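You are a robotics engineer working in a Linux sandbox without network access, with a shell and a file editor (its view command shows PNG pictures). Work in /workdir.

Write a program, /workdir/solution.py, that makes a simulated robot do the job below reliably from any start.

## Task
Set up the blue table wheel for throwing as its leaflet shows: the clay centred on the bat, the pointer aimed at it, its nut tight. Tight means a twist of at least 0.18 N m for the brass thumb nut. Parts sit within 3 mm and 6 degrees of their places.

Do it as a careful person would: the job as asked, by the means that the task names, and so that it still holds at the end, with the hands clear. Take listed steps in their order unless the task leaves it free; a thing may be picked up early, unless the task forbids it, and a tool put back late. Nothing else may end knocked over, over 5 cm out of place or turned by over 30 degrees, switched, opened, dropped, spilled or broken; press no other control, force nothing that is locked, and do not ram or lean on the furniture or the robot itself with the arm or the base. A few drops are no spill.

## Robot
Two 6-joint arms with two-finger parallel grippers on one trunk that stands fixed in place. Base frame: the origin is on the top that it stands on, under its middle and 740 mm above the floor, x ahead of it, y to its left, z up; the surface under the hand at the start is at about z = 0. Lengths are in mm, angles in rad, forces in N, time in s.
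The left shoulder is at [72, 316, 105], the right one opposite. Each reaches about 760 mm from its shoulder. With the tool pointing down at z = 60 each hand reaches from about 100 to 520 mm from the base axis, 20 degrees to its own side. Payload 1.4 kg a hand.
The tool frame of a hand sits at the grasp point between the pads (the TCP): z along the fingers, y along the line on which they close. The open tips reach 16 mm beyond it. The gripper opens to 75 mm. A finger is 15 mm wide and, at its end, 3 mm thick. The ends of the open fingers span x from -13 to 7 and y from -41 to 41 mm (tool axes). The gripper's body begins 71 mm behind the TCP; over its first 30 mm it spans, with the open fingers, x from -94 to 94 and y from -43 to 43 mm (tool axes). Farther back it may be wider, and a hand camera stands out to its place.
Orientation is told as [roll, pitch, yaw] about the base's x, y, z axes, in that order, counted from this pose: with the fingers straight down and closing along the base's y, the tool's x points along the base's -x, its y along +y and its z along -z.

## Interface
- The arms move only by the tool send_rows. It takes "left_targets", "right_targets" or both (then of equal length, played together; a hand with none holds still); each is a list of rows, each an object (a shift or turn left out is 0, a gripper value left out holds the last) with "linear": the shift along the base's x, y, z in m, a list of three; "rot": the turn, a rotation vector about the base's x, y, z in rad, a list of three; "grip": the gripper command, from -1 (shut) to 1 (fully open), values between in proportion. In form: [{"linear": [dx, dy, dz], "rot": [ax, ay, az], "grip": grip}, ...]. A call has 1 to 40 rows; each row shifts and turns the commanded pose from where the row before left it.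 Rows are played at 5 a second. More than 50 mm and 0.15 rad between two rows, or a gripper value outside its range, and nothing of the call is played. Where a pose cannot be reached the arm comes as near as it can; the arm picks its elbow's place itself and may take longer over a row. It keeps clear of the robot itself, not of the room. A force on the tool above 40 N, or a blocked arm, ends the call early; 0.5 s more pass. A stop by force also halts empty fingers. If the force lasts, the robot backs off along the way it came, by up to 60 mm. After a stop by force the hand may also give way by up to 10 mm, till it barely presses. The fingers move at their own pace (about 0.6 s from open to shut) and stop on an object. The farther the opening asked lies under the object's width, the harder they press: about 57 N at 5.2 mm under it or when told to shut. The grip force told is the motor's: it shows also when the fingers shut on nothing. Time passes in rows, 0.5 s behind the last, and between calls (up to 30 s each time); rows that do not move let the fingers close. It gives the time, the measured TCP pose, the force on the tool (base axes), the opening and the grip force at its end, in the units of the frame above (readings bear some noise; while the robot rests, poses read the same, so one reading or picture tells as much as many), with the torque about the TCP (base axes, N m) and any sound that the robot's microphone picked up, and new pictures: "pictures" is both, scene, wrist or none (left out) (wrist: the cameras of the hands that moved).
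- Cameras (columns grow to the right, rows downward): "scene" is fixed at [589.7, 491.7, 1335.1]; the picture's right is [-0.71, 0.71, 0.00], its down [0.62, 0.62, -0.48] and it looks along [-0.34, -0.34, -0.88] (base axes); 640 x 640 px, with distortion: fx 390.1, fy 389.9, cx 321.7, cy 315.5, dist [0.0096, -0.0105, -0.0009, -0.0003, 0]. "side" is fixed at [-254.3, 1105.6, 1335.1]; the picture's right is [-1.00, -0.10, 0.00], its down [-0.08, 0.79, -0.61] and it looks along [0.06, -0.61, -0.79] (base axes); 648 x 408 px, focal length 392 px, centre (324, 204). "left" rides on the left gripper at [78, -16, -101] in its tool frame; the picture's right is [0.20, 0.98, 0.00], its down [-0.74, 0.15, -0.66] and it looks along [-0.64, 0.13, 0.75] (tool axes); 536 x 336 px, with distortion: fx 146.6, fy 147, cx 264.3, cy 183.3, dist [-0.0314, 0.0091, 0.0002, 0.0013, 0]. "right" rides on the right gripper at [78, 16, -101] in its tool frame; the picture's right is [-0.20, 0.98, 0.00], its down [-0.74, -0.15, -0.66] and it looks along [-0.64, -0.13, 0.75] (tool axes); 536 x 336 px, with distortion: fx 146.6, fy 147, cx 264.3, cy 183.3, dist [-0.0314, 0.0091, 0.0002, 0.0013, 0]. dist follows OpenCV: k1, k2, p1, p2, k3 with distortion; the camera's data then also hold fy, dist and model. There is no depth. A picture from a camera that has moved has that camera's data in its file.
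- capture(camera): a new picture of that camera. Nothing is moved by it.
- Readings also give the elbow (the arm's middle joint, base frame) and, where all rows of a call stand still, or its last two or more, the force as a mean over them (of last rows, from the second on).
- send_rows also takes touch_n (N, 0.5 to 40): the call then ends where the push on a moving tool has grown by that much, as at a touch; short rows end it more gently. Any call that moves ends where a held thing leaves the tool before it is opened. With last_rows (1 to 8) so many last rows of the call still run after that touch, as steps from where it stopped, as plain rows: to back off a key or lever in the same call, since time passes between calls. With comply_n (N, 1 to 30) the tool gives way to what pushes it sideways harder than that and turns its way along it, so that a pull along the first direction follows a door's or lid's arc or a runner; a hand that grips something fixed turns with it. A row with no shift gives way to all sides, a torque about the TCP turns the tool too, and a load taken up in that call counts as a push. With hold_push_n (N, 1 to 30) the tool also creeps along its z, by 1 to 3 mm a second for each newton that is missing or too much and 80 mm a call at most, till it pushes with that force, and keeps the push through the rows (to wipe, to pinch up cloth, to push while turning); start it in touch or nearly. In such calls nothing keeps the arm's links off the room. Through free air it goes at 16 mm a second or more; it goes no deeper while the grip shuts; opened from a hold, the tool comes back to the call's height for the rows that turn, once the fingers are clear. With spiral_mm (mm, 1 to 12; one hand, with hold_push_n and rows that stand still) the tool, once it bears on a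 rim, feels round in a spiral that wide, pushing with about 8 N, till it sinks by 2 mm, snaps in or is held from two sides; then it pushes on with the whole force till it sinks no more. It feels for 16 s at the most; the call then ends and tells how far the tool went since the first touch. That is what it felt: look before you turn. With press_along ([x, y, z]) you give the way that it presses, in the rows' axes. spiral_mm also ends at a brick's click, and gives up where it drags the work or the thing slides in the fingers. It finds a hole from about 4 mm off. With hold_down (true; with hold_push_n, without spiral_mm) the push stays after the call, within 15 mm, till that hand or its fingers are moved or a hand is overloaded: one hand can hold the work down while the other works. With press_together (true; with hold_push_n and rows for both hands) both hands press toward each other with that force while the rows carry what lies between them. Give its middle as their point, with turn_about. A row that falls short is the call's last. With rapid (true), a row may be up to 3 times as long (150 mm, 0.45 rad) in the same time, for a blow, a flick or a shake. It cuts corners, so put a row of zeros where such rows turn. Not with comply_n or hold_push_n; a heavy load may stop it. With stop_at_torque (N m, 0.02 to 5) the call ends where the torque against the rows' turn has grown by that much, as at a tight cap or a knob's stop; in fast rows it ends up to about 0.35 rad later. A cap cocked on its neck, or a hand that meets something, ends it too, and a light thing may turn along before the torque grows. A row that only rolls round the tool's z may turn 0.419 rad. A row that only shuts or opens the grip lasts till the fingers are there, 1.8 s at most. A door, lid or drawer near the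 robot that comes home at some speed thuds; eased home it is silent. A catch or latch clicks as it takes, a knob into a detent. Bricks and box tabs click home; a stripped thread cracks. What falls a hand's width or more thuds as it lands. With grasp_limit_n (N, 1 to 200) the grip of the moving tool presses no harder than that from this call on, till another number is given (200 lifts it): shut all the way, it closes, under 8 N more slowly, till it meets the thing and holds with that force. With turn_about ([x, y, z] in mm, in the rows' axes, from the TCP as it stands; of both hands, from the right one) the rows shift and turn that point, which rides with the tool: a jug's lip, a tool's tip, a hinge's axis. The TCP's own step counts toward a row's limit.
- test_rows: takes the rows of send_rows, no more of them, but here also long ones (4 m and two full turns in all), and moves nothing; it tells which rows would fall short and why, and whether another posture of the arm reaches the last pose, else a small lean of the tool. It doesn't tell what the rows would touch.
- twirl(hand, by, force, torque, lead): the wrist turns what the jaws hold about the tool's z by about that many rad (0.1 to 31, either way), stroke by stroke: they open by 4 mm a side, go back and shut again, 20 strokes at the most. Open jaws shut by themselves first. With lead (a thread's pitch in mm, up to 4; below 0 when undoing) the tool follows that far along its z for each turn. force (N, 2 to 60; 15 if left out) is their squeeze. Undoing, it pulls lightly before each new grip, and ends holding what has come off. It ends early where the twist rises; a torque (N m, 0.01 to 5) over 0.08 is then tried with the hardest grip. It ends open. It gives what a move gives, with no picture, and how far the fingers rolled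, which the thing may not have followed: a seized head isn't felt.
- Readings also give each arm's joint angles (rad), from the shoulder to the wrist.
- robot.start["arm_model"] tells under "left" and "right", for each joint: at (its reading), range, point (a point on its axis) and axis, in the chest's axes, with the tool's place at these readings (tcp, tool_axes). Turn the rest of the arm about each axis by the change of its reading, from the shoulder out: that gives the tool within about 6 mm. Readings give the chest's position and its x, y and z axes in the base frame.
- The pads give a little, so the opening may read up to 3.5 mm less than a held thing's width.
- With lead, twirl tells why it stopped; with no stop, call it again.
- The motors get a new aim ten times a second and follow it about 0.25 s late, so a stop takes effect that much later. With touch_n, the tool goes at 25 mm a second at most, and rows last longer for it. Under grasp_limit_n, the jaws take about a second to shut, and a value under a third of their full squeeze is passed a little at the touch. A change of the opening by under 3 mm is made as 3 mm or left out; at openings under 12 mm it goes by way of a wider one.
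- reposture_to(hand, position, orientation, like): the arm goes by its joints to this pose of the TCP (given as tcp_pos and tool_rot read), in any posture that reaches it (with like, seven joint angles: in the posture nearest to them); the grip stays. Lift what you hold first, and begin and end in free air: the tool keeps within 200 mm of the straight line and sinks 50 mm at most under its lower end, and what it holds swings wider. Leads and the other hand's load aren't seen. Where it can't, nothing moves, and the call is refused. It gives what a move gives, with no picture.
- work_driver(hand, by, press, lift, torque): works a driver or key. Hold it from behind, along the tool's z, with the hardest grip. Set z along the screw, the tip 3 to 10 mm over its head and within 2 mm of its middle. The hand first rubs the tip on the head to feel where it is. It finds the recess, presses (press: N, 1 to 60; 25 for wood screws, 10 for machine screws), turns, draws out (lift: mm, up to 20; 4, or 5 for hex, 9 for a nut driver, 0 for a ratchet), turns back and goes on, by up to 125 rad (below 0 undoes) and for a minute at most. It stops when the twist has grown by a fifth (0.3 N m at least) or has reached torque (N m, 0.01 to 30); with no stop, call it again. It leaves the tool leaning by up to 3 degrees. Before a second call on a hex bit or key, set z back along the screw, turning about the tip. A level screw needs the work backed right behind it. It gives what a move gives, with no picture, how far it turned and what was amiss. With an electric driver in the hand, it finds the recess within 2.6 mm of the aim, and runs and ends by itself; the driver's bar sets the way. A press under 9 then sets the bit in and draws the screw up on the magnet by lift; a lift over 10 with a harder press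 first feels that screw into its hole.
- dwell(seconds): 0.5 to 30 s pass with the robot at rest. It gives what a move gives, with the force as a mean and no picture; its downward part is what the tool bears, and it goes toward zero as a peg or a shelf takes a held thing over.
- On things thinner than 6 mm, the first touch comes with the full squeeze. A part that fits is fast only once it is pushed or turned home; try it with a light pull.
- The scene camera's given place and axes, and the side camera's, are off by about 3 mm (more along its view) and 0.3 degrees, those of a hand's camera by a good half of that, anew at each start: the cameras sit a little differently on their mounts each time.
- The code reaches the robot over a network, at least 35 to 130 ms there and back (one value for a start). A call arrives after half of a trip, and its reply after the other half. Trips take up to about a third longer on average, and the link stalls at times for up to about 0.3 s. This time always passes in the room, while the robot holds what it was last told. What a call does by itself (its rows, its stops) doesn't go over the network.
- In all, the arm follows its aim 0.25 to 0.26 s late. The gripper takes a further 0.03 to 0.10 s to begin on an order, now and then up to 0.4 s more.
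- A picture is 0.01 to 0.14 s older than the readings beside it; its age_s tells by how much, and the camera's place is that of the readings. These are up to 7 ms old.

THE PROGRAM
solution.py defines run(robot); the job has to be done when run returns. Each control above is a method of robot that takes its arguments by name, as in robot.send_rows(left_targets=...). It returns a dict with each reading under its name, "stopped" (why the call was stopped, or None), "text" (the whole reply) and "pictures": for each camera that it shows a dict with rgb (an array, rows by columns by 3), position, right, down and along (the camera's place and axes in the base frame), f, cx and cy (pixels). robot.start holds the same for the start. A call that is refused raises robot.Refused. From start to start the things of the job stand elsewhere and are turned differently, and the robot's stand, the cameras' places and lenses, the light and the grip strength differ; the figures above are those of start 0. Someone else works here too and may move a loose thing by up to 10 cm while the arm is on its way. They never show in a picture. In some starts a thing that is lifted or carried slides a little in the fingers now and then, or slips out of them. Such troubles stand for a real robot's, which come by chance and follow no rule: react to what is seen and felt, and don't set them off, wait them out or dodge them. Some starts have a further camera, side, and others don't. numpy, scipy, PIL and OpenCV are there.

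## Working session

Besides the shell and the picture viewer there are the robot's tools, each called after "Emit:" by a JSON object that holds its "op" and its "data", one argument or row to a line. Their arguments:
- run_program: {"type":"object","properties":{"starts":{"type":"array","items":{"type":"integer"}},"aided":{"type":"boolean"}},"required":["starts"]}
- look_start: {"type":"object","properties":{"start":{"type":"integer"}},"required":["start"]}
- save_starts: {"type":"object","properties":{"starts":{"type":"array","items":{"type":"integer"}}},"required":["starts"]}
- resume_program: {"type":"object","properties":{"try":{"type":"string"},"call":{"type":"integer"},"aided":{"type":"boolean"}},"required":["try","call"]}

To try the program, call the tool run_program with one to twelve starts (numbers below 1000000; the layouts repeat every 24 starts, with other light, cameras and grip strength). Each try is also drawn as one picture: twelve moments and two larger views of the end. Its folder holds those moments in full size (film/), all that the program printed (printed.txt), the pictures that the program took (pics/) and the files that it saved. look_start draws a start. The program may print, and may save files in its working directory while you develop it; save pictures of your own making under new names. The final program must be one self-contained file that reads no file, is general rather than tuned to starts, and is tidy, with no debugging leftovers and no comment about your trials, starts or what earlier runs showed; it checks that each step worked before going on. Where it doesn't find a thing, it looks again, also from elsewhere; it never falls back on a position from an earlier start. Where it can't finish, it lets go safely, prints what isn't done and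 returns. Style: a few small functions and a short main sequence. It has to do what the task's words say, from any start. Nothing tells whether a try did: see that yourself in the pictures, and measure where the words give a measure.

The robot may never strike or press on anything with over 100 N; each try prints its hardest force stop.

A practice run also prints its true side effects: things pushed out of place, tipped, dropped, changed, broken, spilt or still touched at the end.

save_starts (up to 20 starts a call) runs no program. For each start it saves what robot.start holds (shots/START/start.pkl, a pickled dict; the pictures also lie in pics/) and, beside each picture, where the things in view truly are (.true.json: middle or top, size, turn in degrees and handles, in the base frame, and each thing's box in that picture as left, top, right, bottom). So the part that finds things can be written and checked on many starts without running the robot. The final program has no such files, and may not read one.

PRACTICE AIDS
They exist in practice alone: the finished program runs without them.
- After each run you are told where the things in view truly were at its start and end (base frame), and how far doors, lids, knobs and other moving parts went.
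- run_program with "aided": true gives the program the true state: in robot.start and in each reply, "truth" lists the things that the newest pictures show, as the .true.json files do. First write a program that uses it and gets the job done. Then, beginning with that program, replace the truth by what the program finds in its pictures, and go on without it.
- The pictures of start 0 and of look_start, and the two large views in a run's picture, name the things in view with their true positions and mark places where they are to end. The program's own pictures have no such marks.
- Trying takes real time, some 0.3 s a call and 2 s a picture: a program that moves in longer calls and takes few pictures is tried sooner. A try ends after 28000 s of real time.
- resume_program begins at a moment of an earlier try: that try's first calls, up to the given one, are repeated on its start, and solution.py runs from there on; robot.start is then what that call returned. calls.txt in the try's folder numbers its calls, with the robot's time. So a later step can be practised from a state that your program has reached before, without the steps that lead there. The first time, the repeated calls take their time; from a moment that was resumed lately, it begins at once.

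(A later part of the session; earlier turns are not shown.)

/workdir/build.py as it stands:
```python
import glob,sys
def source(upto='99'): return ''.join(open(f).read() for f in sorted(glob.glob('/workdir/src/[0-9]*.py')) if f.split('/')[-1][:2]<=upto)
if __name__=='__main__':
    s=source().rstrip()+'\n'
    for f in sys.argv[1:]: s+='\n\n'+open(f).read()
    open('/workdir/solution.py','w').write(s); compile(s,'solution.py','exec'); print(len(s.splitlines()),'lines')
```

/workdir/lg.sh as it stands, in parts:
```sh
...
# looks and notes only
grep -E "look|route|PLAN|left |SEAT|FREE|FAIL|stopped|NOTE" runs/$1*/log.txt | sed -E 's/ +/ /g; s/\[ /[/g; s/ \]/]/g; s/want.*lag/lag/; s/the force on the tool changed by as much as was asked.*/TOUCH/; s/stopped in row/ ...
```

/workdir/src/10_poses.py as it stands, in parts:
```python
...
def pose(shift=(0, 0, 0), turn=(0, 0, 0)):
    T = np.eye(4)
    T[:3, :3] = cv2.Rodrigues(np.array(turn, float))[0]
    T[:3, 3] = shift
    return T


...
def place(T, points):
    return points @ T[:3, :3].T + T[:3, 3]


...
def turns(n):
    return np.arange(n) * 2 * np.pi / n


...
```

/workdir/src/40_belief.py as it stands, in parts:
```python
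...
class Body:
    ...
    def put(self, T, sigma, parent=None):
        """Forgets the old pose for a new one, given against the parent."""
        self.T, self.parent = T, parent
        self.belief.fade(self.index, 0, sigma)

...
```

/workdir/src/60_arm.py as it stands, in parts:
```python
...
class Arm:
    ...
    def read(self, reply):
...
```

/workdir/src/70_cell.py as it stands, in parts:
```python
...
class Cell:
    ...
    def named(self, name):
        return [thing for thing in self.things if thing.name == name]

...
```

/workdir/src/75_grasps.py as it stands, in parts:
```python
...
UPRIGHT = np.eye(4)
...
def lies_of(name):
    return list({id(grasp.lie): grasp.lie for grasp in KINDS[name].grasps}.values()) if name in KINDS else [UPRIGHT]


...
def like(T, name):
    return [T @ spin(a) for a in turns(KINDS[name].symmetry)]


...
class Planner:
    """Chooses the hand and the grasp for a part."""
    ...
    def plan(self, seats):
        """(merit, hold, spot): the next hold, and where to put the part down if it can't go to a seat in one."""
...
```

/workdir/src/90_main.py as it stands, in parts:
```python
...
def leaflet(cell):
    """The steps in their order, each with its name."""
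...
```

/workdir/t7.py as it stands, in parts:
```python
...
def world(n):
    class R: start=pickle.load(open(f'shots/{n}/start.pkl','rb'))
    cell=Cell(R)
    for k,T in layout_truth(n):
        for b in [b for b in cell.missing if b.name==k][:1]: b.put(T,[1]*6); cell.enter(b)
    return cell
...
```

```bash
cd /workdir && cat src/85_*.py src/90_*.py; cat devhook.py devlib.py
```

```text
# -------------------------------------------------------------------- the nut

NUT_OPENING = 40
NUT_SEAT = 125.5  # over the post's foot; its thread takes 6 mm higher
TIGHT = 0.33      # N m as read, which leaves 0.18 N m beyond the joints' friction


def on_nut(nut, heading, tilt):
    return pinch(nut.pose[:3, 3] + 8.5 * Z, heading, tilt, 4.5)


def stroke_room(cell, nut):
    """The arm and tilt with which the nut can be turned farthest in one grip, and the headings to go through."""
    solids, runs = cell.solids([nut]), []
    for arm, tilt in itertools.product(cell.arms, np.arange(35, 56, 5) * DEG):
        def easy(heading):
            return min(arm.ease(lifted(on_nut(nut, heading, tilt), h), NUT_OPENING, solids) for h in (2, -6)) > 0.6
        runs += [(arm, tilt, list(run)[:21]) for good, run in itertools.groupby(np.arange(120, -121, -5) * DEG, easy) if good]
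    return max(runs, key=lambda run: len(run[2]) - 12 * run[1])


def swing(arm, centre, angle, sink=0.0, **options):
    """Turns the hand about the upright through a point."""
    start, shares = arm.pose, np.linspace(0, 1, int(abs(angle) / 0.1) + 2)[1:]
    poses = [pose(centre - sink * min(4 * s, 1) * Z, angle * s * Z) @ pose(-centre) @ start for s in shares]
    return arm.send([arm.aim(T) for T in poses], **options)


def wring(arm, centre, angle):
    """Turns on in small steps; tells whether the twist came up to a tight one."""
    start = arm.pose
    while offset(start, arm.pose)[5] > angle + 4 * DEG:
        swing(arm, centre, -5 * DEG)
        arm.send([arm.reading] * 2)
        log('   twist', arm.twist)
        if arm.twist > TIGHT:
            return True
    return False


def tighten(cell, nut, post):
    """Screws the nut down stroke by stroke, then wrings it tight."""
    arm, tilt, headings = stroke_room(cell, nut)
    angle, snug = headings[-1] - headings[0], False
    park(arm.other)
    arm.travel(lifted(on_nut(nut, headings[0], tilt), 25), NUT_OPENING)
    arm.look(nut, post)
    arm.reach(lifted(on_nut(nut, headings[0], tilt), 15))
    for _ in range(int(12 * 2 * np.pi / -angle)):
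        nut.loosen([0.1, 0.1, 0.4, 0.003, 0.003, 0], nut.pose)
        post.loosen([0.1, 0.1, 0.1, 0.005, 0.005, 0.02], post.pose)
        arm.look(nut, post)
        log('   NUT', nut.local[2, 3].round(1), snug)
        arm.reach(on_nut(nut, headings[0], tilt), 1.0)
        arm.grip(0, grasp_limit_n=200)
        if arm.opening < 18:
            raise Failed('the fingers missed the nut')
        start, centre = arm.pose, nut.pose[:3, 3]
        tight = snug and wring(arm, centre, angle)
        if not snug:
            snug = bool(swing(arm, centre, angle, 1.5, stop_at_torque=0.2)['stopped'])
        elif not tight:
            snug = False
        arm.grip(NUT_OPENING)
        if tight:
            arm.move(lifted(arm.pose, 25))
            if nut.local[2, 3] > NUT_SEAT + 2:
                raise Failed('the nut jams above the pointer')
            return
        swing(arm, centre, -offset(start, arm.pose)[5])
    raise Failed('the nut does not come tight')


def aim_pointer(cell, pointer, post, seat):
    """The nut takes the post round within its play; a pinch on the pointer turns it back."""
    wheel, planner = post.parent, Planner(cell, pointer)
    holds = [hold._replace(opening=42) for hold in planner.holds(UPRIGHT) if hold.grasp.point[0] > 50]
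    for hold in planner.sift(holds, [wheel.pose @ seat], 0)[:1]:
        arm = hold.arm
        park(arm.other)
        arm.travel(lifted(wheel.pose @ seat @ hold.grasp.tool, 25), hold.opening)
        for _ in range(5):
            post.put(post.T, [0.3, 0.3, 0.1, 0.005, 0.005, 0.06], wheel)
            pointer.put(pointer.T, [0.3, 0.3, 0.1, 0.003, 0.003, 0.06], post)
            fit = arm.look(wheel, pointer, post)[pointer]
            miss = offset(wheel.pose @ seat, pointer.pose)
            log('   AIM', miss * [1, 1, 1, 57, 57, 57])
            if fit > THERE and abs(miss[5]) < 1.6 * DEG:
                return
            arm.reach(wheel.pose @ seat @ hold.grasp.tool, pace=6, touch_n=10)
            arm.grip(0, grasp_limit_n=15)
            arm.grip(hold.opening)
            arm.move(lifted(arm.pose, 25))
    raise Failed('the pointer does not aim at the clay')


# --------------------------------------------------------------------- the job

def leaflet(cell):
    """The steps in their order, each with its name."""
    (wheel,), (head,), (bat,), (ball,), (post,), (pointer,), (nut,) = map(
        cell.named, ('wheel', 'head', 'bat', 'ball', 'post', 'pointer', 'nut'))
    pans, pins = sorted(cell.named('pan'), key=lambda pan: pan.pose[1, 3]), cell.named('pin')
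    aimed = lifted(SOCKET, DECK + 110.3) @ spin(np.pi / 2)
    return {
        'first pan half': lambda: install(cell, pans[0], wheel, lifted(spin(np.pi / 2), DECK)),
        'second pan half': lambda: install(cell, pans[1], wheel, lifted(spin(-np.pi / 2), DECK)),
        'head': lambda: install(cell, head, wheel, pose(94.3 * Z)),
        'first pin': lambda: install(cell, pins[0], head, pose((0, 58.1, 20))),
        'second pin': lambda: install(cell, pins[1], head, pose((0, -58.1, 20))),
        'bat': lambda: install(cell, bat, head, pose(20 * Z)),
        'clay': lambda: install(cell, ball, bat, pose(9 * Z)),
        'post': lambda: install(cell, post, wheel, lifted(SOCKET, DECK)),
        'pointer': lambda: install(cell, pointer, post, inv(post.T) @ aimed),
        'nut': lambda: install(cell, nut, post, pose((NUT_SEAT + 6) * Z)),
        'tightening the nut': lambda: tighten(cell, nut, post),
        'aiming the pointer': lambda: aim_pointer(cell, pointer, post, aimed),
    }


def wake(cell):
    """Lifts the hands off the things that they start over."""
    for arm in cell.arms:
        out = (arm.pose[:3, 3] - arm.chain.links[0]) * [1, 1, 0]
        arm.move(pose(28 * Z - 50 * unit(out) * (norm(out) > 300)) @ arm.pose)


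def stand_back(cell):
    """Puts down what is still held and takes both hands clear."""
    for arm in sorted(cell.arms, key=lambda arm: (bool(arm.held), -arm.pose[2, 3])):
        for part in arm.held:
            planner, low = Planner(cell, part), part.shape.points[:, 2].min()
            with contextlib.suppress(Failed, cell.robot.Refused):
                set_down(planner, arm.hold, [lifted(spot, -low) for spot in planner.spots(UPRIGHT)] or [part.pose])
        with contextlib.suppress(Failed, cell.robot.Refused):
            for part in arm.held:
                part.attach(None)
                arm.move(lifted(arm.pose, -part.pose[2, 3]), pace=4, touch_n=5)
                release(arm.hold, part)
            park(arm)


def run(robot):
    cell, steps = Cell(robot), {'all of it': None}
    try:
        wake(cell)
        survey(cell)
        steps = leaflet(cell)
        for name in list(steps):
            log('STEP', name)
            steps[name]()
            del steps[name]
    except (Failed, robot.Refused) as trouble:
        log('FAILED', trouble)
        print(f'Stopped: {trouble}. Not done: {", ".join(steps)}.')
    stand_back(cell)
exec(open('/workdir/devlib.py').read())
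LOGF=open('log.txt','w',buffering=1); REC=[]; os.makedirs('ov',exist_ok=True)
def log(*a): print(*a,file=LOGF)
START=int(os.getcwd().split('start')[-1].split('_')[0]) if 'start' in os.getcwd() else -1
_call=Arm.call
def call(self,control,**o):
    before=self.reading; r=_call(self,control,**o); k=len(REC)
    pics={s:{**p,'rgb':cv2.imencode('.png',p['rgb'])[1]} for s,p in (r.get('pictures') or {}).items() if s in('left','right')}
    REC.append((control,o,{**r,'pictures':pics})); h=self.side
    if 'pictures' not in o:
        rows=o.get(h+'_targets',[]); want=sum((np.array(x['linear'])*1000 for x in rows),np.zeros(3))
        extra=[x for x in r['text'].split('\n') if x and not x.startswith(('left_','right_','time:','chest')) and 'allow a turn' not in x]
        log(f"{k} t{r['time']} {h[0]} n{len(rows)}",{a:b for a,b in o.items() if 'targets' not in a} or '','at',self.pose[:3,3].round(1),'want',want.round(1),'lag',(self.reading[:3,3]-before[:3,3]-want).round(1),'F',self.force,'M',r[h+'_wrist_torque'],'w',self.opening,r[h+'_finger_force'],r['stopped'] or '',extra or '')
    return r
Arm.call=call
_look=Arm.look; _match=View.match; SNAP={}; MAH={}
def match(self,body,thorough):
    m=_match(self,body,thorough); A=body.motion_against(self.camera); C=A@body.belief.cov@A.T
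    g=m.pull+m.information@m.move; MAH[body]=np.sqrt(max(0,g@np.linalg.pinv(m.information+m.information@C@m.information,1e-12)@g)); return m
View.match=match
def look(self,*wanted,view=None):
    view=view or self.view(); k=len(REC)-1; SNAP[k]=snapshot(self,wanted); before=self.pose; was={b:b.local for b in self.cell.things}; fit=_look(self,*wanted,view=view)
    def mv(b):
        d=offset(was[b],b.local); return f'({d[:3].round(1)}{norm(d[3:])/DEG:.1f})' if norm(d[:3])>.8 or norm(d[3:])>.02 else ''
    log(f'   look{k} {self.side[0]}',(offset(before,self.pose)*[1,1,1,57.3,57.3,57.3]).round(1),' '.join(f"{b.name[:4].upper() if b in wanted else b.name[:4]}{'*' if b.parent is self else ''}:{f:.2f}{f'!{MAH[b]:.0f}' if MAH[b]>4.5 and f>SEEN else ''}{mv(b)}" for b,f in fit.items() if f>0 or b in wanted))
    truth_log(self,wanted)
    cv2.imwrite(f'ov/{k:03d}.jpg',overlay(view,[b for b in fit if fit[b]>0],2,fit),[1,88]); return fit
Arm.look=look
def truth_log(arm,wanted):
    tr=REC[-1][2].get('truth'); W=arm.cell.named('wheel')
    if not tr or not W or not wanted: return
    e=[f'{b.name} {truth_error(b,W[0],tr,START)}' for b in wanted if b.name!='wheel']
    log('      ERR',*e)
def dump(): pickle.dump((REC,SNAP),open('rec.pkl','wb'))
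_init=Cell.__init__
def init(self,robot):
    _init(self,robot); REC.append(('start',{},{**robot.start,'pictures':{s:{**p,'rgb':cv2.imencode('.png',p['rgb'])[1]} for s,p in robot.start['pictures'].items() if s in('left','right')}}))
Cell.__init__=init
go=run
def run(robot):
    try: go(robot)
    except Failed as e: log('FAILED',e); print('FAILED',e)
    finally: dump()
def resumed(robot,run,k):
    cell,arm,view,wanted=restore(run,k); cell.robot=robot; cell.missing=[]; del REC[1:]
    for a in cell.arms: a.read(robot.start)
    _look(arm,*wanted,view=view); return cell,arm
import pickle,json,time,os
np.set_printoptions(precision=2,suppress=True,linewidth=200)
def truth_poses(things):
    out=[]
    for t in things:
        c=np.array(t['centre'],float); y=np.radians(t['yaw']); n=t['name']; z0=t['foot_top_z'][0]
        k={'splash pan half':('pan',0,(0,-61.5),0),'aluminium head':('head',90,(0,0),0),'small red bat':('bat',90,(0,0),0),'stiff clay ball':('ball',0,(0,0),0),'bat pin':('pin',0,(0,0),12),
           'gauge post':('post',0,(0,0),0),'gauge pointer':('pointer',180,(-44.5,0),0),'brass thumb nut':('nut',0,(0,0),0),'table wheel':('wheel',90,(0,0),0),'pin rack':('rack',90,(0,0),0)}.get(n)
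        if k: out.append((k[0],pose((c[0],c[1],z0+k[3]),(y+np.radians(k[1]))*Z)@pose((*k[2],0))))
    return out
def layout_truth(n):
    import glob
    n%=24; seen={}
    for f in sorted(glob.glob(f'/workdir/shots/{n}/pics/*.true.json')):
        for t in json.load(open(f))['things']: seen[t['name'],tuple(t['centre'])]=t
    out=truth_poses(seen.values()); names=[k for k,_ in out]
    if 'wheel' not in names: out.append(('wheel',pose((380,430 if n==15 else 230 if n in(0,1,4,9,10,11,12,14) else 130,0))))
    return sorted(out,key=lambda o:o[0]!='wheel')
def overlay(view,bodies,sc=2,fit=None,colour=(0,255,0)):
    im=cv2.resize((255*(view.image[:,:,::-1]/255)**.7).astype(np.uint8),None,fx=sc,fy=sc,interpolation=cv2.INTER_CUBIC)
    for b in bodies:
        E=view.edges(b,b.pose)
        if len(E):
            for u,v in (view.pixels(place(inv(view.camera.pose)@b.pose,E[:,:3]))+.5)*sc-.5: cv2.circle(im,(int(round(u)),int(round(v))),0 if sc<4 else 1,colour if not fit or fit.get(b,0)>SEEN else (0,0,255),-1)
    return im
def sd(b,other=None):
    A=b.motion_against(other); C=A@b.belief.cov@A.T; return np.sqrt(np.diag(C))*[1,1,1,57.3,57.3,57.3]
def show(T): return np.r_[T[:3,3],np.degrees(Rotation.from_matrix(T[:3,:3]).as_rotvec())].round(1)
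def snapshot(arm,wanted):
    c=arm.cell; nodes=c.arms+c.things
    return dict(mean=c.belief.mean.copy(),cov=c.belief.cov.astype(np.float64),side=arm.side,payload=[a.payload for a in c.arms],wanted=[c.things.index(w) for w in wanted],
        things=[(b.name,[k for k,v in ALLSH().items() if v is b.shape][0],b.T.copy(),b.index,nodes.index(b.parent) if b.parent else None) for b in c.things])
def decode(r): return {**r,'pictures':{s:{**p,'rgb':cv2.imdecode(p['rgb'],1)} for s,p in r['pictures'].items()}}
_RUNS={}
def restore(run,k):
    import glob
    if run not in _RUNS: _RUNS[run]=pickle.load(open(glob.glob(f'/workdir/runs/{run}*')[0]+'/rec.pkl','rb'))
    REC,SNAP=_RUNS[run]; S=SNAP[k]
    class R: start=decode(REC[0][2])
    c=Cell(R); r=decode(REC[k][2])
    for a,p in zip(c.arms,S['payload']): a.payload=p; a.read(r)
    c.things.clear()
    for n,sh,T,i,p in S['things']: b=Body(c.belief,T,(),None,ALLSH()[sh],n); b.index=i; c.things.append(b)
    for b,(n,sh,T,i,p) in zip(c.things,S['things']): b.parent=None if p is None else (c.arms+c.things)[p]
    c.belief.mean,c.belief.cov=S['mean'].copy(),S['cov'].copy(); arm=[a for a in c.arms if a.side==S['side']][0]
    return c,arm,arm.view(r['pictures'][arm.side]),[c.things[i] for i in S['wanted']]
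def ALLSH(): return {**SHAPES,'BENCH':BENCH,'TRUNK':TRUNK,'REST':REST}

CENTRE={'post':('gauge post',(0,0,68)),'pin':('bat pin',(0,0,-1)),'head':('aluminium head',(0,0,10)),'bat':('small red bat',(0,0,4.5)),'ball':('stiff clay ball',(0,0,22.1)),'nut':('brass thumb nut',(0,0,7.1)),'pointer':('gauge pointer',(44.5,0,7.4)),'pan':('splash pan half',(0,61.5,20)),'rack':('pin rack',(0,0,15))}
def truth_error(b,wheel,tr,start):
    n=start%24; Wt=pose((380,430 if n==15 else 230 if n in(0,1,4,9,10,11,12,14) else 130,0)); name,c=CENTRE[b.name]; T=Wt@inv(wheel.pose)@b.pose; p=place(T,np.array(c,float))
    c=[t for t in tr if t['name']==name]
    if not c: return None
    t=min(c,key=lambda t:norm(p-t['centre'])); return np.r_[p-t['centre'],np.degrees(np.arccos(min(1,T[2,2]))),t['tilt']].round(1)
```

```bash
cd /workdir && cat t7.py; time python t7.py 0 2>&1 | tail -30
```

```text
import build,sys; exec(build.source('90')); exec(open('devlib.py').read())
def log(*a): pass
def desc(T):
    z=T[:3,2]; y=T[:3,1]; h=np.degrees(np.arctan2(-y[0],y[1])); return f'h{h:.0f}t{np.degrees(np.arctan2(z@[np.cos(h*DEG),np.sin(h*DEG),0],-z[2])):.0f}'
def world(n):
    class R: start=pickle.load(open(f'shots/{n}/start.pkl','rb'))
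    cell=Cell(R)
    for k,T in layout_truth(n):
        for b in [b for b in cell.missing if b.name==k][:1]: b.put(T,[1]*6); cell.enter(b)
    return cell
def fake_install(cell,part,base,seat):
    global out
    out+=f' |{part.name[:4]}'
    for leg in range(3):
        m,hold,spot=Planner(cell,part).plan(like(base.pose@seat,part.name))
        if not hold: out+=' NONE'; break
        out+=f' {hold.arm.side[0]}{m:.2f}'
        if spot is None: break
        out+=f' via{spot[:2,3].round()}'.replace('. ',',').replace('.]',']'); part.put(spot,[1]*6)
    part.put(seat,[1]*6,base)
def fake_tighten(cell,nut,post):
    global out
    a,t,H=stroke_room(cell,nut); out+=f' |{a.side[0]} t{t/DEG:.0f} {(H[0]-H[-1])/DEG:.0f}'
def fake_aim(cell,pointer,post,seat):
    global out
    P=Planner(cell,pointer); h=P.sift([h._replace(opening=42) for h in P.holds(UPRIGHT) if h.grasp.point[0]>50],[post.parent.pose@seat],0); out+=f' |aim {h[0].arm.side[0]}{h[0].merit:.2f}' if h else ' NONE'
if __name__=='__main__':
    install,tighten,aim_pointer=fake_install,fake_tighten,fake_aim
    for n in map(int,sys.argv[1:]) if sys.argv[1:] else range(24):
        cell=world(n); out=f'{n} wy{cell.named("wheel")[0].pose[1,3]:.0f}'
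        if cell.missing: print(n,'no truth for',[b.name for b in cell.missing]); continue
        for f in leaflet(cell).values(): f()
        print(out,flush=True)
0 wy230 |pan l0.90 |pan l0.67 |head l0.82 |pin l0.83 |pin r0.75 |bat l0.90 |ball l0.96 |post r0.80 |poin l0.53 via[358,489] l0.88 |nut l0.88 |l t40 95 |aim l0.56
real	0m6.647s
user	0m7.073s
sys	0m0.030s
```

```bash
cd /workdir && cat build.py lg3.sh lg2.sh ed.py; ls runs | tail -8
```

```text
import glob,sys
def source(upto='99'): return ''.join(open(f).read() for f in sorted(glob.glob('/workdir/src/[0-9]*.py')) if f.split('/')[-1][:2]<=upto)
if __name__=='__main__':
    s=source().rstrip()+'\n'
    for f in sys.argv[1:]: s+='\n\n'+open(f).read()
    open('/workdir/solution.py','w').write(s); compile(s,'solution.py','exec'); print(len(s.splitlines()),'lines')
#!/bin/bash
# lg3.sh RUN from to: looks (wanted only), notes and truth errors on one line
sed -E 's/ +/ /g; s/\[ /[/g; s/ \]/]/g' runs/$1*/log.txt | awk -v a="$2" -v b="${3:-ZZZZ}" '$0~a{f=1} $0~b{f=0} f' | grep -E "look|PLAN|watch|left |SEAT|FREE|FAIL|stopped|NOTE|ERR|AIM|NUT|twist|STEP|grasp_limit" | sed -E 's/ (whee|pan|bat|rack|nut|poin|ball|head|pin|post)\*?:[0-9.!]+(\([^)]*\))?//g; s/ (look[0-9]+ .) \[[^]]*\]/ \1/; s/the force on the tool changed by as much as was asked.*/TOUCH/; s/ t[0-9.]+ (.) n[0-9]+ (\{[^}]*\})?.*\] w/ \1 \2 w/; s/stopped in row/@/' | awk '/ERR/{printf " |%s",$0; next}{printf "\n%s",$0}' | cut -c1-${4:-170}; echo
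#!/bin/bash
# lg2.sh RUN from-pattern [to-pattern] [width]: full log without the bystanders' fits
sed -E 's/ +/ /g; s/\[ /[/g; s/ \]/]/g' runs/$1*/log.txt | awk -v a="$2" -v b="${3:-ZZZZ}" '$0~a{f=1} $0~b{f=0} f' | grep -v -E "cand|route" | sed -E 's/ (whee|pan|bat|rack|nut|poin|ball|head|pin):[0-9.!]+(\([^)]*\))?//g; s/the force on the tool changed by as much as was asked.*/TOUCH/; s/stopped in row/@/' | cut -c1-${4:-190}
def sub(f,*pairs):
    import glob
    f=glob.glob(f"/workdir/src/{f}*")[0] if f[0].isdigit() else f
    s=open(f).read()
    for a,b in pairs:
        assert s.count(a)==1,(f,a,s.count(a)); s=s.replace(a,b)
    open(f,"w").write(s)
def cut(f,a,b,new):
    import glob
    f=glob.glob(f"/workdir/src/{f}*")[0] if f[0].isdigit() else f
    s=open(f).read(); i=s.index(a); j=s.index(b,i+1) if b else len(s)
    open(f,"w").write(s[:i]+new+s[j:])
027_start50
027_start51
027_start52
027_start57
028_start48
028_start50
028_start58
028_start59
```

```bash
cd /workdir && cat > t8.py <<'E'
exec(open('t7.py').read().split("if __name__")[0])
# planner for fallen parts: each lie, heading, a few places
order=['first pan half','second pan half','head','first pin','second pin','bat','clay','post','pointer','nut']
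def upto(n,stepname):
    cell=world(n); got={}
    def inst(cell,part,base,seat): got['a']=(part,base,seat)
    globals()['install']=inst
    for k,f in leaflet(cell).items():
        f()
        if k==stepname: return cell,*got['a']
        part,base,seat=got['a']; part.put(seat,[1]*6,base)
n=int(sys.argv[1])
for stepname in sys.argv[2:]:
    cell,part,base,seat=upto(n,stepname); home=place(part.pose,part.shape.middle)*[1,1,0]; W=cell.named('wheel')[0].pose[:3,3]
    for li,lie in enumerate(lies_of(part.name)):
        if lie is UPRIGHT and part.name in('pin','post'): continue
        for p in (home+[0,-45*(part.name in('pin','post')),0],W+[-170,-60,0],W+[-40,190,0]):
            res=[]
            for a in turns(8):
                part.put(pose(p,a*Z)@pose(-place(lie,part.shape.middle)*[1,1,0])@lie,[1]*6); out=''; t=time.time(); legs=0; worst=9
                for leg in range(4):
                    m,hold,spot=Planner(cell,part).plan(like(base.pose@seat,part.name))
                    if not hold: out+='X'; break
                    out+=hold.arm.side[0]; worst=min(worst,m)
                    if spot is None: break
                    part.put(spot,[1]*6)
                else: out+='X'
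                res.append(f'{out}{worst:.1f}/{time.time()-t:.0f}s')
            print(part.name,li,p[:2].round(),*res,flush=True)
E
(python t8.py 2 'first pin' post pointer nut > t8.out 2>&1 &) ; python build.py devhook.py
```

```text
1711 lines
```

Emit:
{"op": "run_program", "data": {
  "starts": [48,50,59],
  "aided": true
}}

```text
start 48: the program ran to its end; ended at 1009 s after 587 calls; force stops 0; side effects: none; picture: runs/029_start48/film.png
truly, at the start (base frame, mm): splash pan half middle [353.0, 448.0, 20.0], turned 0.0 degrees; splash pan half middle [371.0, 597.0, 20.0], turned -5.0 degrees; aluminium head middle [253.0, -2.0, 10.0], turned -90.0 degrees; small red bat middle [487.0, 1.0, 33.0], turned -95.0 degrees; stiff clay ball middle [177.0, -139.0, 22.0], turned -86.0 degrees; bat pin middle [353.0, -144.0, 29.0], turned -92.0 degrees; bat pin middle [398.0, -146.0, 29.0], turned -92.0 degrees; gauge post middle [448.0, -148.0, 72.0], turned -92.0 degrees; gauge pointer middle [557.0, 488.0, 8.0], turned -95.0 degrees; brass thumb nut middle [407.0, -208.0, 7.0], turned -108.0 degrees; banded barrel middle [360.0, -360.0, 37.0], turned -90.0 degrees; blue bar die middle [416.0, -270.0, 5.0], turned -90.0 degrees; red strap die middle [338.0, -270.0, 5.0], turned -90.0 degrees; clay slug middle [475.0, -355.0, 24.0], turned -90.0 degrees; white piston middle [495.0, -270.0, 19.0], turned -90.0 degrees; pin rack middle [403.0, -146.0, 15.0], turned -92.0 degrees
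truly, at the end (base frame, mm): splash pan half middle [319.0, 230.0, 86.0], turned 90.0 degrees; splash pan half middle [441.0, 231.0, 86.0], turned -90.0 degrees; aluminium head middle [380.0, 230.0, 104.0], turned -89.0 degrees; small red bat middle [381.0, 229.0, 119.0], turned -89.0 degrees; stiff clay ball middle [381.0, 229.0, 145.0], turned 95.0 degrees; bat pin middle [382.0, 172.0, 113.0], turned -91.0 degrees; gauge post middle [482.0, 128.0, 134.0], turned -43.0 degrees; gauge pointer middle [451.0, 160.0, 183.0], turned -45.0 degrees; brass thumb nut middle [482.0, 129.0, 198.0], turned -81.0 degrees; banded barrel middle [360.0, -360.0, 37.0], turned -90.0 degrees; die ring middle [265.0, -360.0, 7.0], turned -90.0 degrees; clay slug middle [475.0, -355.0, 24.0], turned -90.0 degrees; table wheel middle [380.0, 230.0, 56.0], turned -90.0 degrees; red strap die middle [338.0, -270.0, 5.0], turned -90.0 degrees; yellow coil die middle [260.0, -270.0, 5.0], turned -90.0 degrees; blue bar die middle [416.0, -270.0, 5.0], turned -90.0 degrees

start 50: the program ran to its end; ended at 1093 s after 587 calls; force stops 0; side effects: none; picture: runs/029_start50/film.png
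truly, at the start (base frame, mm): splash pan half middle [326.0, 354.0, 20.0], turned -1.0 degrees; splash pan half middle [376.0, 508.0, 20.0], turned 0.0 degrees; aluminium head middle [251.0, -102.0, 10.0], turned -82.0 degrees; small red bat middle [496.0, -98.0, 33.0], turned -89.0 degrees; stiff clay ball middle [274.0, -276.0, 22.0], turned -61.0 degrees; bat pin middle [363.0, -255.0, 29.0], turned -83.0 degrees; bat pin middle [408.0, -249.0, 29.0], turned -83.0 degrees; gauge post middle [458.0, -243.0, 72.0], turned -83.0 degrees; gauge pointer middle [493.0, 351.0, 8.0], turned -90.0 degrees; brass thumb nut middle [552.0, -217.0, 7.0], turned -70.0 degrees; pin rack middle [413.0, -249.0, 15.0], turned -83.0 degrees; blue bar die middle [416.0, -370.0, 5.0], turned -90.0 degrees; red strap die middle [338.0, -370.0, 5.0], turned -90.0 degrees; white piston middle [495.0, -370.0, 19.0], turned -90.0 degrees; banded barrel middle [360.0, -460.0, 37.0], turned -90.0 degrees; table wheel middle [380.0, 130.0, 56.0], turned -90.0 degrees
truly, at the end (base frame, mm): splash pan half middle [319.0, 129.0, 86.0], turned 90.0 degrees; splash pan half middle [441.0, 129.0, 86.0], turned -90.0 degrees; aluminium head middle [380.0, 130.0, 104.0], turned -91.0 degrees; small red bat middle [380.0, 131.0, 119.0], turned -91.0 degrees; stiff clay ball middle [381.0, 131.0, 145.0], turned 27.0 degrees; bat pin middle [379.0, 73.0, 113.0], turned -77.0 degrees; gauge post middle [481.0, 29.0, 134.0], turned -45.0 degrees; gauge pointer middle [450.0, 61.0, 183.0], turned -46.0 degrees; brass thumb nut middle [480.0, 30.0, 198.0], turned -105.0 degrees; banded barrel middle [360.0, -460.0, 37.0], turned -90.0 degrees; red strap die middle [338.0, -370.0, 5.0], turned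 -90.0 degrees; die ring middle [265.0, -460.0, 7.0], turned -90.0 degrees; yellow coil die middle [260.0, -370.0, 5.0], turned -90.0 degrees; blue bar die middle [416.0, -370.0, 5.0], turned -90.0 degrees; clay slug middle [475.0, -455.0, 24.0], turned -90.0 degrees; white piston middle [495.0, -370.0, 19.0], turned -90.0 degrees

start 59: the program ran to its end; ended at 1306 s after 720 calls; force stops 2, the hardest at 56 N; side effects: none; picture: runs/029_start59/film.png
truly, at the start (base frame, mm): splash pan half middle [332.0, 439.0, 20.0], turned 2.0 degrees; splash pan half middle [370.0, 592.0, 20.0], turned -5.0 degrees; aluminium head middle [317.0, -14.0, 10.0], turned -89.0 degrees; small red bat middle [494.0, 3.0, 33.0], turned -90.0 degrees; stiff clay ball middle [274.0, -164.0, 22.0], turned -65.0 degrees; bat pin middle [353.0, -145.0, 29.0], turned -99.0 degrees; bat pin middle [398.0, -152.0, 29.0], turned -99.0 degrees; gauge post middle [447.0, -160.0, 72.0], turned -99.0 degrees; gauge pointer middle [509.0, 434.0, 8.0], turned -113.0 degrees; brass thumb nut middle [575.0, -156.0, 7.0], turned -67.0 degrees; banded barrel middle [360.0, -360.0, 37.0], turned -90.0 degrees; blue bar die middle [416.0, -270.0, 5.0], turned -90.0 degrees; red strap die middle [338.0, -270.0, 5.0], turned -90.0 degrees; clay slug middle [475.0, -355.0, 24.0], turned -90.0 degrees; white piston middle [495.0, -270.0, 19.0], turned -90.0 degrees; pin rack middle [403.0, -153.0, 15.0], turned -99.0 degrees
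truly, at the end (base frame, mm): splash pan half middle [319.0, 229.0, 86.0], turned 90.0 degrees; splash pan half middle [441.0, 229.0, 86.0], turned -90.0 degrees; aluminium head middle [381.0, 230.0, 104.0], turned -90.0 degrees; small red bat middle [381.0, 230.0, 119.0], turned -90.0 degrees; stiff clay ball middle [381.0, 230.0, 145.0], turned -19.0 degrees; bat pin middle [381.0, 172.0, 113.0], turned -90.0 degrees; gauge post middle [482.0, 129.0, 134.0], turned -47.0 degrees; gauge pointer middle [450.0, 160.0, 183.0], turned -45.0 degrees; brass thumb nut middle [481.0, 129.0, 198.0], turned -131.0 degrees; banded barrel middle [360.0, -360.0, 37.0], turned -90.0 degrees; die ring middle [265.0, -360.0, 7.0], turned -90.0 degrees; clay slug middle [475.0, -355.0, 24.0], turned -90.0 degrees; red strap die middle [338.0, -270.0, 5.0], turned -90.0 degrees; table wheel middle [380.0, 230.0, 56.0], turned -90.0 degrees; yellow coil die middle [260.0, -270.0, 5.0], turned -90.0 degrees; blue bar die middle [416.0, -270.0, 5.0], turned -90.0 degrees
```

```bash
cd /workdir; for s in 48 50 59; do echo == $s; cat runs/029_start$s/printed.txt; grep -E "STEP|NOTE|FAIL|PLAN|watch|SEAT|FREE|AIM|twist" runs/029_start$s/log.txt | sed -E 's/ +/ /g' | cut -c1-110 | tr '\n' ';' | sed 's/STEP/\nSTEP/g'; echo; done; cat t8.out
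```

```text
== 48

STEP first pan half;PLAN pan left 0.9 False [ 17.2 117.9 34.9 13.5 169.6 -17. ]; SEAT [-0.94 -1.21 2.19 -0.24 -0.07 -0.16]; FREE [-0.01 -0.58 0.19 -0.37 0.05 -0.12];
STEP second pan half;PLAN pan left 0.64 False [-79.2 89.2 35.3 -54.2 138.1 0.7]; SEAT [ 0.65 -1.06 -0.54 -0.1 -0.3 0.11]; FREE [ 0.34 -0.63 0.16 -0.17 0.29 -0.09];
STEP head;PLAN head left 0.71 False [ 0. 3.2 27.5 116.4 116.4 -20.5]; SEAT [-0.45 0.61 0.63 -0.04 0.12 0. ]; FREE [-0.36 -0.02 0.18 0.13 0.16 -0.02];
STEP first pin;PLAN pin left 0.83 False [ 0. 3.6 19.4 110.4 110.4 -29.6]; SEAT [ 1.13 -0.54 0.61 2.95 -0.52 0.03]; FREE [ 0.28 -0.27 0.09 0.1 0.01 0.05];
STEP second pin;PLAN pin left 0.75 False [ -4.7 2.7 18.8 36.4 136. -13.3]; SEAT [ 0.69 -0.48 0.4 -1.53 -0.54 -1.42]; FREE [ 0.36 0.02 0.11 -0.02 0.05 0.01];
STEP bat;PLAN bat left 0.81 False [ 69.5 -2.6 18.8 -119.3 119.3 15.7]; SEAT [ 0.46 -0.37 0.59 -0.63 0.26 -0.15]; FREE [ 0.85 0.16 0.23 -1.34 0.82 -0.95];
STEP clay;PLAN ball left 0.96 False [ 2.8 1.6 28.5 166.5 44.6 -29.4]; watch right 1.63 [431.4 52.3 183.1 -84.3 64.7 77.3]; SEAT [-0.02 0.35 0.34 -0.09 0.26 0.1 ]; FREE [-0.27 -0.14 -0.23 0.87 0.16 -0.15];
STEP post;PLAN post right 0.83 False [ -5. 0. 55.7 0. 130. 0. ]; watch left 1.98 [417. 244.7 241.1 64.3 111.3 -33.5]; SEAT [ 1.12 -0.28 -0.09 0.77 -0.61 -0.28]; FREE [ 0.62 -1.22 0.19 0.51 -0.06 -1.42];
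STEP pointer;PLAN pointer left 0.48 True [ -5.8 0. 19.3 0. 140. 0. ]; SEAT [ 0.59 -0.95 2.22 -0.18 -0.15 0.05]; FREE [ 0.28 -0.81 0.34 0.13 -0.59 0.54];PLAN pointer left 0.86 False [ 5.4 -0. 19.7 -171.7 0. 54.1]; watch right 2.11 [415.2 10.3 257.6 -49.3 85.3 45.1]; SEAT [ 1.31 -0.09 0.06 -0.35 -1.48 -0.68]; FREE [ 1.62 -0.07 0.36 -2.58 -4.04 -0.9 ];
STEP nut;PLAN nut left 0.88 False [ -1.5 5.4 20.8 88.3 115. -32.1]; watch right 2.16 [444.9 -0.5 257.5 -61.2 79.8 56.1]; SEAT [ 0.16 -0.21 -0.21 0.23 -0.42 -0.52]; FREE [-0. -0.16 -0.03 0.08 -0.03 -0.05];
STEP tightening the nut; twist 0.18; twist 0.27; twist 0.33; twist 0.37;
STEP aiming the pointer; AIM [-0.28 0.46 1.47 0.14 0.04 -6.08]; AIM [ 0.75 -0.6 0.09 0.3 0.16 -0.59];
== 50

STEP first pan half;PLAN pan left 0.84 False [ 37.5 113.2 34.9 28.3 168.7 -18.2]; SEAT [ 0.97 -0.18 -0.22 -0.29 0.06 -0.14]; FREE [ 0.77 -0.41 0.09 -0.41 0.02 -0.15];
STEP second pan half;PLAN pan left 0.7 False [-62.5 101.6 35.3 -42. 142.3 -3. ];NOTE the pan is not where it was; watch left 4.95 [338.4 504.3 183.5 0. 155. 0. ]; watch left 4.95 [366.4 467.8 183.5 -96.7 126. 21.4]; watch left 4.49 [291. 419.1 141.1 -48.6 117.3 25.3]; watch left 4.53 [181.1 498.9 148.2 0. 125. 0. ]; watch left 4.12 [281.2 468.6 194.6 -59.8 144.5 13.3];PLAN pan left 0.7 False [-62.5 101.6 35.3 -42. 142.3 -3. ]; SEAT [-0.35 -0.6 0.12 0.04 -0.29 -0.03]; FREE [-0.66 -0.56 0.1 0.06 0.04 0.01];
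STEP head;PLAN head left 1.0 False [ 0. 3.2 27.5 116.4 116.4 -20.5]; SEAT [-0.51 0.34 0.81 -0.26 -0.1 -0.09]; FREE [-0.42 -0.29 0.2 0.02 0.19 -0.04];
STEP first pin;PLAN pin right 0.67 False [ -7.2 0. 17.7 0. 130. 0. ]; SEAT [ 0.73 0.27 0.18 1. -0.21 0.27]; FREE [-0.68 -0.17 -0.35 -0.07 0.02 0.04];
STEP second pin;PLAN pin right 0.83 False [ -3.6 0. 19.4 0. 150. 0. ]; SEAT [ 0.56 0.15 0.47 -1.04 -0.27 -0.78]; FREE [-2.16 -0.07 -2.57 -0.01 -0.06 0. ];
STEP bat;PLAN bat right 0.88 False [ -69.5 -4.5 18.9 -110.4 110.4 29.6]; SEAT [-0.07 0.2 1.61 0.08 -0.14 0.13]; FREE [ 0.49 0.06 -0.06 1.29 -0.42 -0.43];
STEP clay;PLAN ball right 0.79 False [ -5.6 0. 27.8 0. 140. 0. ];NOTE the ball was missed by the fingers; watch right 4.95 [ 224.2 -281. 183.5 0. 155. 0. ]; watch left 4.78 [ 261.9 -199.2 167.8 104.1 104.1 -37.9]; watch left 4.32 [ 337.3 -150.4 105.4 108.6 62.7 -76. ]; watch right 5.38 [ 244.6 -253.2 91.9 -153.6 88.7 6.7]; watch right 5.06 [ 252.5 -313.3 91.9 140.3 107.7 -6.1];PLAN ball left 0.79 False [ -5.4 -1.4 27.8 -18.3 139. 6.7]; watch right 1.65 [376.5 -37.7 229.4 -83.7 83.7 58.6]; SEAT [ 1.04 -0.46 -0.02 0.17 0.21 -0.03]; FREE [ 1.11 -0.85 -0.08 -0.51 -0.36 -0.19];
STEP post;PLAN post right 0.84 False [ -5. 0. 71.3 0. 135. 0. ]; watch left 2.0 [409.1 136.6 241.2 64.3 111.3 -33.5]; SEAT [ 1.03 -0.25 0.03 0.59 0.43 -3.06]; FREE [ 0.4 -0.43 0.13 0.57 0.23 -1.29];
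STEP pointer;PLAN pointer left 0.63 False [ 5.8 -0. 19.3 -169.1 0. 61.6]; watch right 2.12 [407.9 -97.5 257.8 -49.3 85.3 45.1]; SEAT [-0.33 0.4 0.87 -1.64 -2.73 0.52]; FREE [ 0.85 -0.73 0.24 -2. -4.03 1.71];
STEP nut;PLAN nut right 0.83 False [ -4.5 -4.4 20.3 -52.4 126.5 21.7]; watch left 2.33 [448.5 116.7 254.1 61.2 79.8 -56.1]; SEAT [-0.22 -0.97 -0.03 -0.07 -1.37 -0.03]; FREE [-0.29 -0.29 -0.08 -0.01 -0.07 0.12];
STEP tightening the nut; twist 0.24; twist 0.27; twist 0.33; twist 0.42;
STEP aiming the pointer; AIM [-0.72 0.25 0.02 -0.27 -0.34 -2.99]; AIM [-0.64 -0.02 0. -0.05 -0.31 -0.72];
== 59

STEP first pan half;PLAN pan left 0.9 False [ 17.2 117.9 34.9 13.5 169.6 -17. ]; SEAT [-1.62 -1.42 1.26 -0.3 0.06 -0.18]; FREE [-0.37 -0.56 0.09 -0.46 -0.12 0.03];
STEP second pan half;PLAN pan left 0.67 False [-93.4 74.1 35.4 -68.9 141.6 -1.5]; SEAT [-0.27 0.31 1.73 -0.41 -0.05 0.04]; FREE [ 0.19 -0.66 0.2 0.13 -0.62 0.43];
STEP head;PLAN head left 1.0 False [ 0. 3.2 27.5 116.4 116.4 -20.5]; SEAT [-0.16 0.55 0.71 -0.06 -0.08 0.09]; FREE [-0.41 -0.12 0.07 0.29 -0.1 -0.06];
STEP first pin;PLAN pin left 0.83 False [ -3.6 0. 19.4 0. 150. 0. ]; SEAT [ 0.91 0.22 1.05 4.16 -1.23 0.28]; FREE [ 0.49 -0.09 0.1 -0.09 0.09 -0.06];
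STEP second pin;PLAN pin left 0.75 False [ -5.4 0. 18.8 0. 140. 0. ]; watch right 2.02 [419.1 12.1 232. -96.5 74. 67.6]; SEAT [ 0.35 0.12 1.75 -3.65 -0.28 -0.34]; FREE [ 0.68 0.37 -0.08 0.11 0.04 -0. ];
STEP bat;PLAN bat left 1.0 False [-69.5 2.6 18.8 119.3 119.3 -15.7]; SEAT [ 1.43 -0.26 0. -0.04 0.31 -0.07]; FREE [ 0.69 -0.04 0.18 -0.42 -0.64 -1.22];
STEP clay;PLAN ball left 0.96 False [ 1.6 2.8 28.5 145.6 84. -25.7]; watch right 1.99 [235.5 147.7 229.1 -28.7 107.1 20.1]; SEAT [-0.18 0.28 -0.2 0.05 -0.04 0.09]; FREE [ 0.02 0.55 -0.18 -0.27 -0.01 -0.05];
STEP post;PLAN post right 0.8 False [ -5. 0. 70.7 0. 130. 0. ]; watch left 1.97 [412.9 242.7 240.8 64.3 111.3 -33.5]; SEAT [ 1.07 0.15 0.75 -0.1 -0.4 -0.29]; FREE [ 0.49 -0.34 0.15 0.53 -0.22 -1.97];
STEP pointer;PLAN pointer left 0.33 True [ -0.6 0. 18.5 0. 180. 0. ];NOTE the pointer was missed by the fingers; watch left 4.95 [469. 434.2 183.5 0. 155. 0. ]; watch left 4.58 [487.8 401.5 183.5 -78.7 136.3 17.5]; watch left 4.53 [402.4 494.4 141.1 32.6 121.6 -17. ]; watch left 4.48 [443.5 415.5 102.1 -16.3 124.1 8.5]; watch left 4.45 [499.6 438.5 121.8 59.8 144.5 -13.3];PLAN pointer left 0.48 True [ -0.6 0. 18.5 0. 180. 0. ];NOTE the pointer slipped out of the fingers; watch left 4.95 [447.1 443.9 183.5 0. 155. 0. ]; watch left 4.6 [466. 411.2 183.5 -78.7 136.3 17.5]; watch left 4.52 [380.6 504.1 141.1 32.6 121.6 -17. ]; watch left 4.43 [489.3 449.2 121.8 59.8 144.5 -13.3]; watch left 4.43 [433.2 426.1 102.1 -16.3 124.1 8.5];PLAN pointer left 0.33 True [ -0.6 0. 18.5 0. 180. 0. ]; SEAT [ 0.39 1.01 0.41 0.27 -0.16 0.17]; FREE [-0.03 -0.38 -0.05 -0.26 0.07 0.42];PLAN pointer left 0.88 False [ 5.4 -0. 19.7 -171.7 0. 54.1]; watch right 2.15 [410.3 9.9 257.6 -49.3 85.3 45.1]; SEAT [ 1.41 0.55 1.45 -1.17 -1.48 -0.68]; FREE [ 1.12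 -0.11 0.5 -1.06 -5.35 1.07];
STEP nut;PLAN nut right 0.61 True [ -4.1 0. 21.5 0. 155. 0. ]; SEAT [ 0.07 0.48 0.37 0.11 -0.18 -0.1 ]; FREE [-0.35 -0.14 -0.08 -0.16 -0.21 0.02];PLAN nut left 0.96 False [ -4.4 0. 21.4 0. 150. 0. ]; watch right 2.15 [408.7 12.5 257.5 -49.3 85.3 45.1]; SEAT [ 2.77 1.6 0.81 -3.32 -5.88 -0.51]; FREE [ 1.34 1.71 0.06 -0.78 0.31 -0.03];
STEP tightening the nut; twist 0.19; twist 0.29; twist 0.31; twist 0.39;
STEP aiming the pointer; AIM [-0.53 -1.28 0.03 0.55 -0.32 -2.94]; AIM [-1.95 -0.68 0.01 0.05 -0.6 -0.57];
pin 1 [ 363. -300.] r0.0/1s X9.0/0s rl0.2/1s X9.0/0s rl-0.7/1s rl0.2/1s rl0.2/1s rl0.2/1s
pin 1 [210.  70.] ll0.2/1s ll0.2/1s ll0.2/1s l0.3/0s l0.6/0s l0.6/0s l0.6/0s rl0.2/1s
pin 1 [340. 320.] l0.6/0s l0.6/0s l0.6/0s l0.3/0s l0.3/0s ll0.2/1s ll0.2/1s ll0.2/1s
pin 2 [ 363. -300.] X9.0/2s X9.0/2s X9.0/2s X9.0/2s X9.0/2s X9.0/2s X9.0/2s X9.0/2s
pin 2 [210.  70.] X9.0/3s X9.0/3s X9.0/3s X9.0/4s X9.0/6s X9.0/6s X9.0/6s X9.0/7s
pin 2 [340. 320.] X9.0/2s X9.0/2s X9.0/2s X9.0/2s X9.0/2s X9.0/2s X9.0/2s X9.0/2s
post 1 [ 458. -289.] X9.0/0s rr-0.6/1s rr0.4/2s rr0.3/2s X9.0/0s rr0.2/2s r0.7/0s rr0.3/1s
post 1 [210.  70.] lr0.4/1s lr0.4/1s X9.0/0s r0.7/0s r0.8/0s rr0.1/2s X9.0/0s rr0.3/1s
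post 1 [340. 320.] lr0.2/2s lr0.2/2s lr0.2/1s lr0.2/1s lr0.3/2s lr0.3/2s lr0.4/1s lr0.4/1s
pointer 0 [493. 351.] ll0.5/3s ll0.4/3s l0.6/1s l0.8/1s l0.8/1s l0.4/0s ll0.5/3s ll0.5/3s
pointer 0 [210.  70.] rl0.5/5s ll0.5/3s l0.6/1s l0.5/1s l0.6/1s rl0.3/4s rl0.5/4s ll0.5/3s
pointer 0 [340. 320.] ll0.5/3s ll0.4/3s l0.7/1s l0.8/1s l0.8/1s ll0.5/2s ll0.5/3s ll0.5/3s
pointer 1 [493. 351.] X9.0/0s X9.0/0s l0.8/0s X9.0/1s X9.0/0s X9.0/0s X9.0/1s X9.0/0s
pointer 1 [210.  70.] l0.8/0s l0.8/0s X9.0/0s X9.0/0s X9.0/1s X9.0/1s X9.0/0s X9.0/0s
pointer 1 [340. 320.] X9.0/0s X9.0/0s X9.0/1s X9.0/1s X9.0/0s X9.0/0s l1.0/0s l1.0/0s
pointer 2 [493. 351.] X9.0/1s X9.0/1s X9.0/1s X9.0/1s X9.0/1s X9.0/1s X9.0/1s X9.0/1s
pointer 2 [210.  70.] X9.0/1s X9.0/1s X9.0/1s X9.0/1s rl-0.1/1s X9.0/1s X9.0/1s X9.0/1s
pointer 2 [340. 320.] X9.0/1s X9.0/1s X9.0/1s X9.0/1s X9.0/1s X9.0/1s X9.0/1s X9.0/1s
pointer 3 [493. 351.] X9.0/1s X9.0/1s X9.0/1s X9.0/1s X9.0/1s X9.0/1s X9.0/1s X9.0/1s
pointer 3 [210.  70.] X9.0/1s X9.0/1s X9.0/1s X9.0/1s rX-0.4/1s rX-0.4/1s rX-0.4/1s X9.0/1s
pointer 3 [340. 320.] X9.0/1s X9.0/1s X9.0/1s X9.0/1s X9.0/1s X9.0/1s X9.0/1s X9.0/1s
pointer 4 [493. 351.] X9.0/1s X9.0/1s ll-0.2/1s ll-0.6/1s X9.0/1s X9.0/1s X9.0/1s X9.0/1s
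pointer 4 [210.  70.] X9.0/1s X9.0/2s X9.0/1s X9.0/1s rl0.4/1s ll0.4/1s rl0.4/1s rl0.1/1s
pointer 4 [340. 320.] ll-0.5/1s ll-0.0/1s ll0.4/1s ll0.4/1s X9.0/1s X9.0/1s X9.0/1s X9.0/1s
nut 0 [ 552. -217.] r0.8/0s r0.8/0s r0.8/0s r0.8/0s r0.8/0s r0.8/0s r0.8/0s r0.8/0s
nut 0 [210.  70.] l0.9/1s l0.9/1s l0.9/1s l0.9/1s l0.9/1s l0.9/1s l0.9/1s l0.9/1s
nut 0 [340. 320.] l0.9/0s l0.9/0s l0.9/0s l0.9/0s l0.9/0s l0.9/0s l0.9/0s l0.9/0s
nut 1 [ 552. -217.] rr0.3/2s rr0.3/2s rr0.7/2s r0.5/0s r0.5/0s r0.5/0s r1.0/0s rr0.2/2s
nut 1 [210.  70.] ll0.6/3s ll0.6/2s ll0.0/2s r0.8/0s l0.9/0s l1.0/0s ll0.0/2s r0.4/0s
nut 1 [340. 320.] l0.9/0s l0.9/0s l1.0/0s l1.0/0s l0.6/0s l0.6/0s ll0.6/2s lr0.6/2s
nut 2 [ 552. -217.] rr0.1/3s rr0.1/3s rr0.1/3s rr0.1/3s rr0.1/3s rr0.1/3s rr0.1/3s rr0.1/3s
nut 2 [210.  70.] lr0.1/4s lr0.1/4s lr0.1/4s rr0.1/4s lr0.1/4s lr0.1/4s rr0.1/4s lr0.1/3s
nut 2 [340. 320.] lr0.1/3s lr0.1/3s lr0.1/3s lr0.1/3s lr0.1/3s lr0.1/3s lr0.1/3s lr0.1/3s
```

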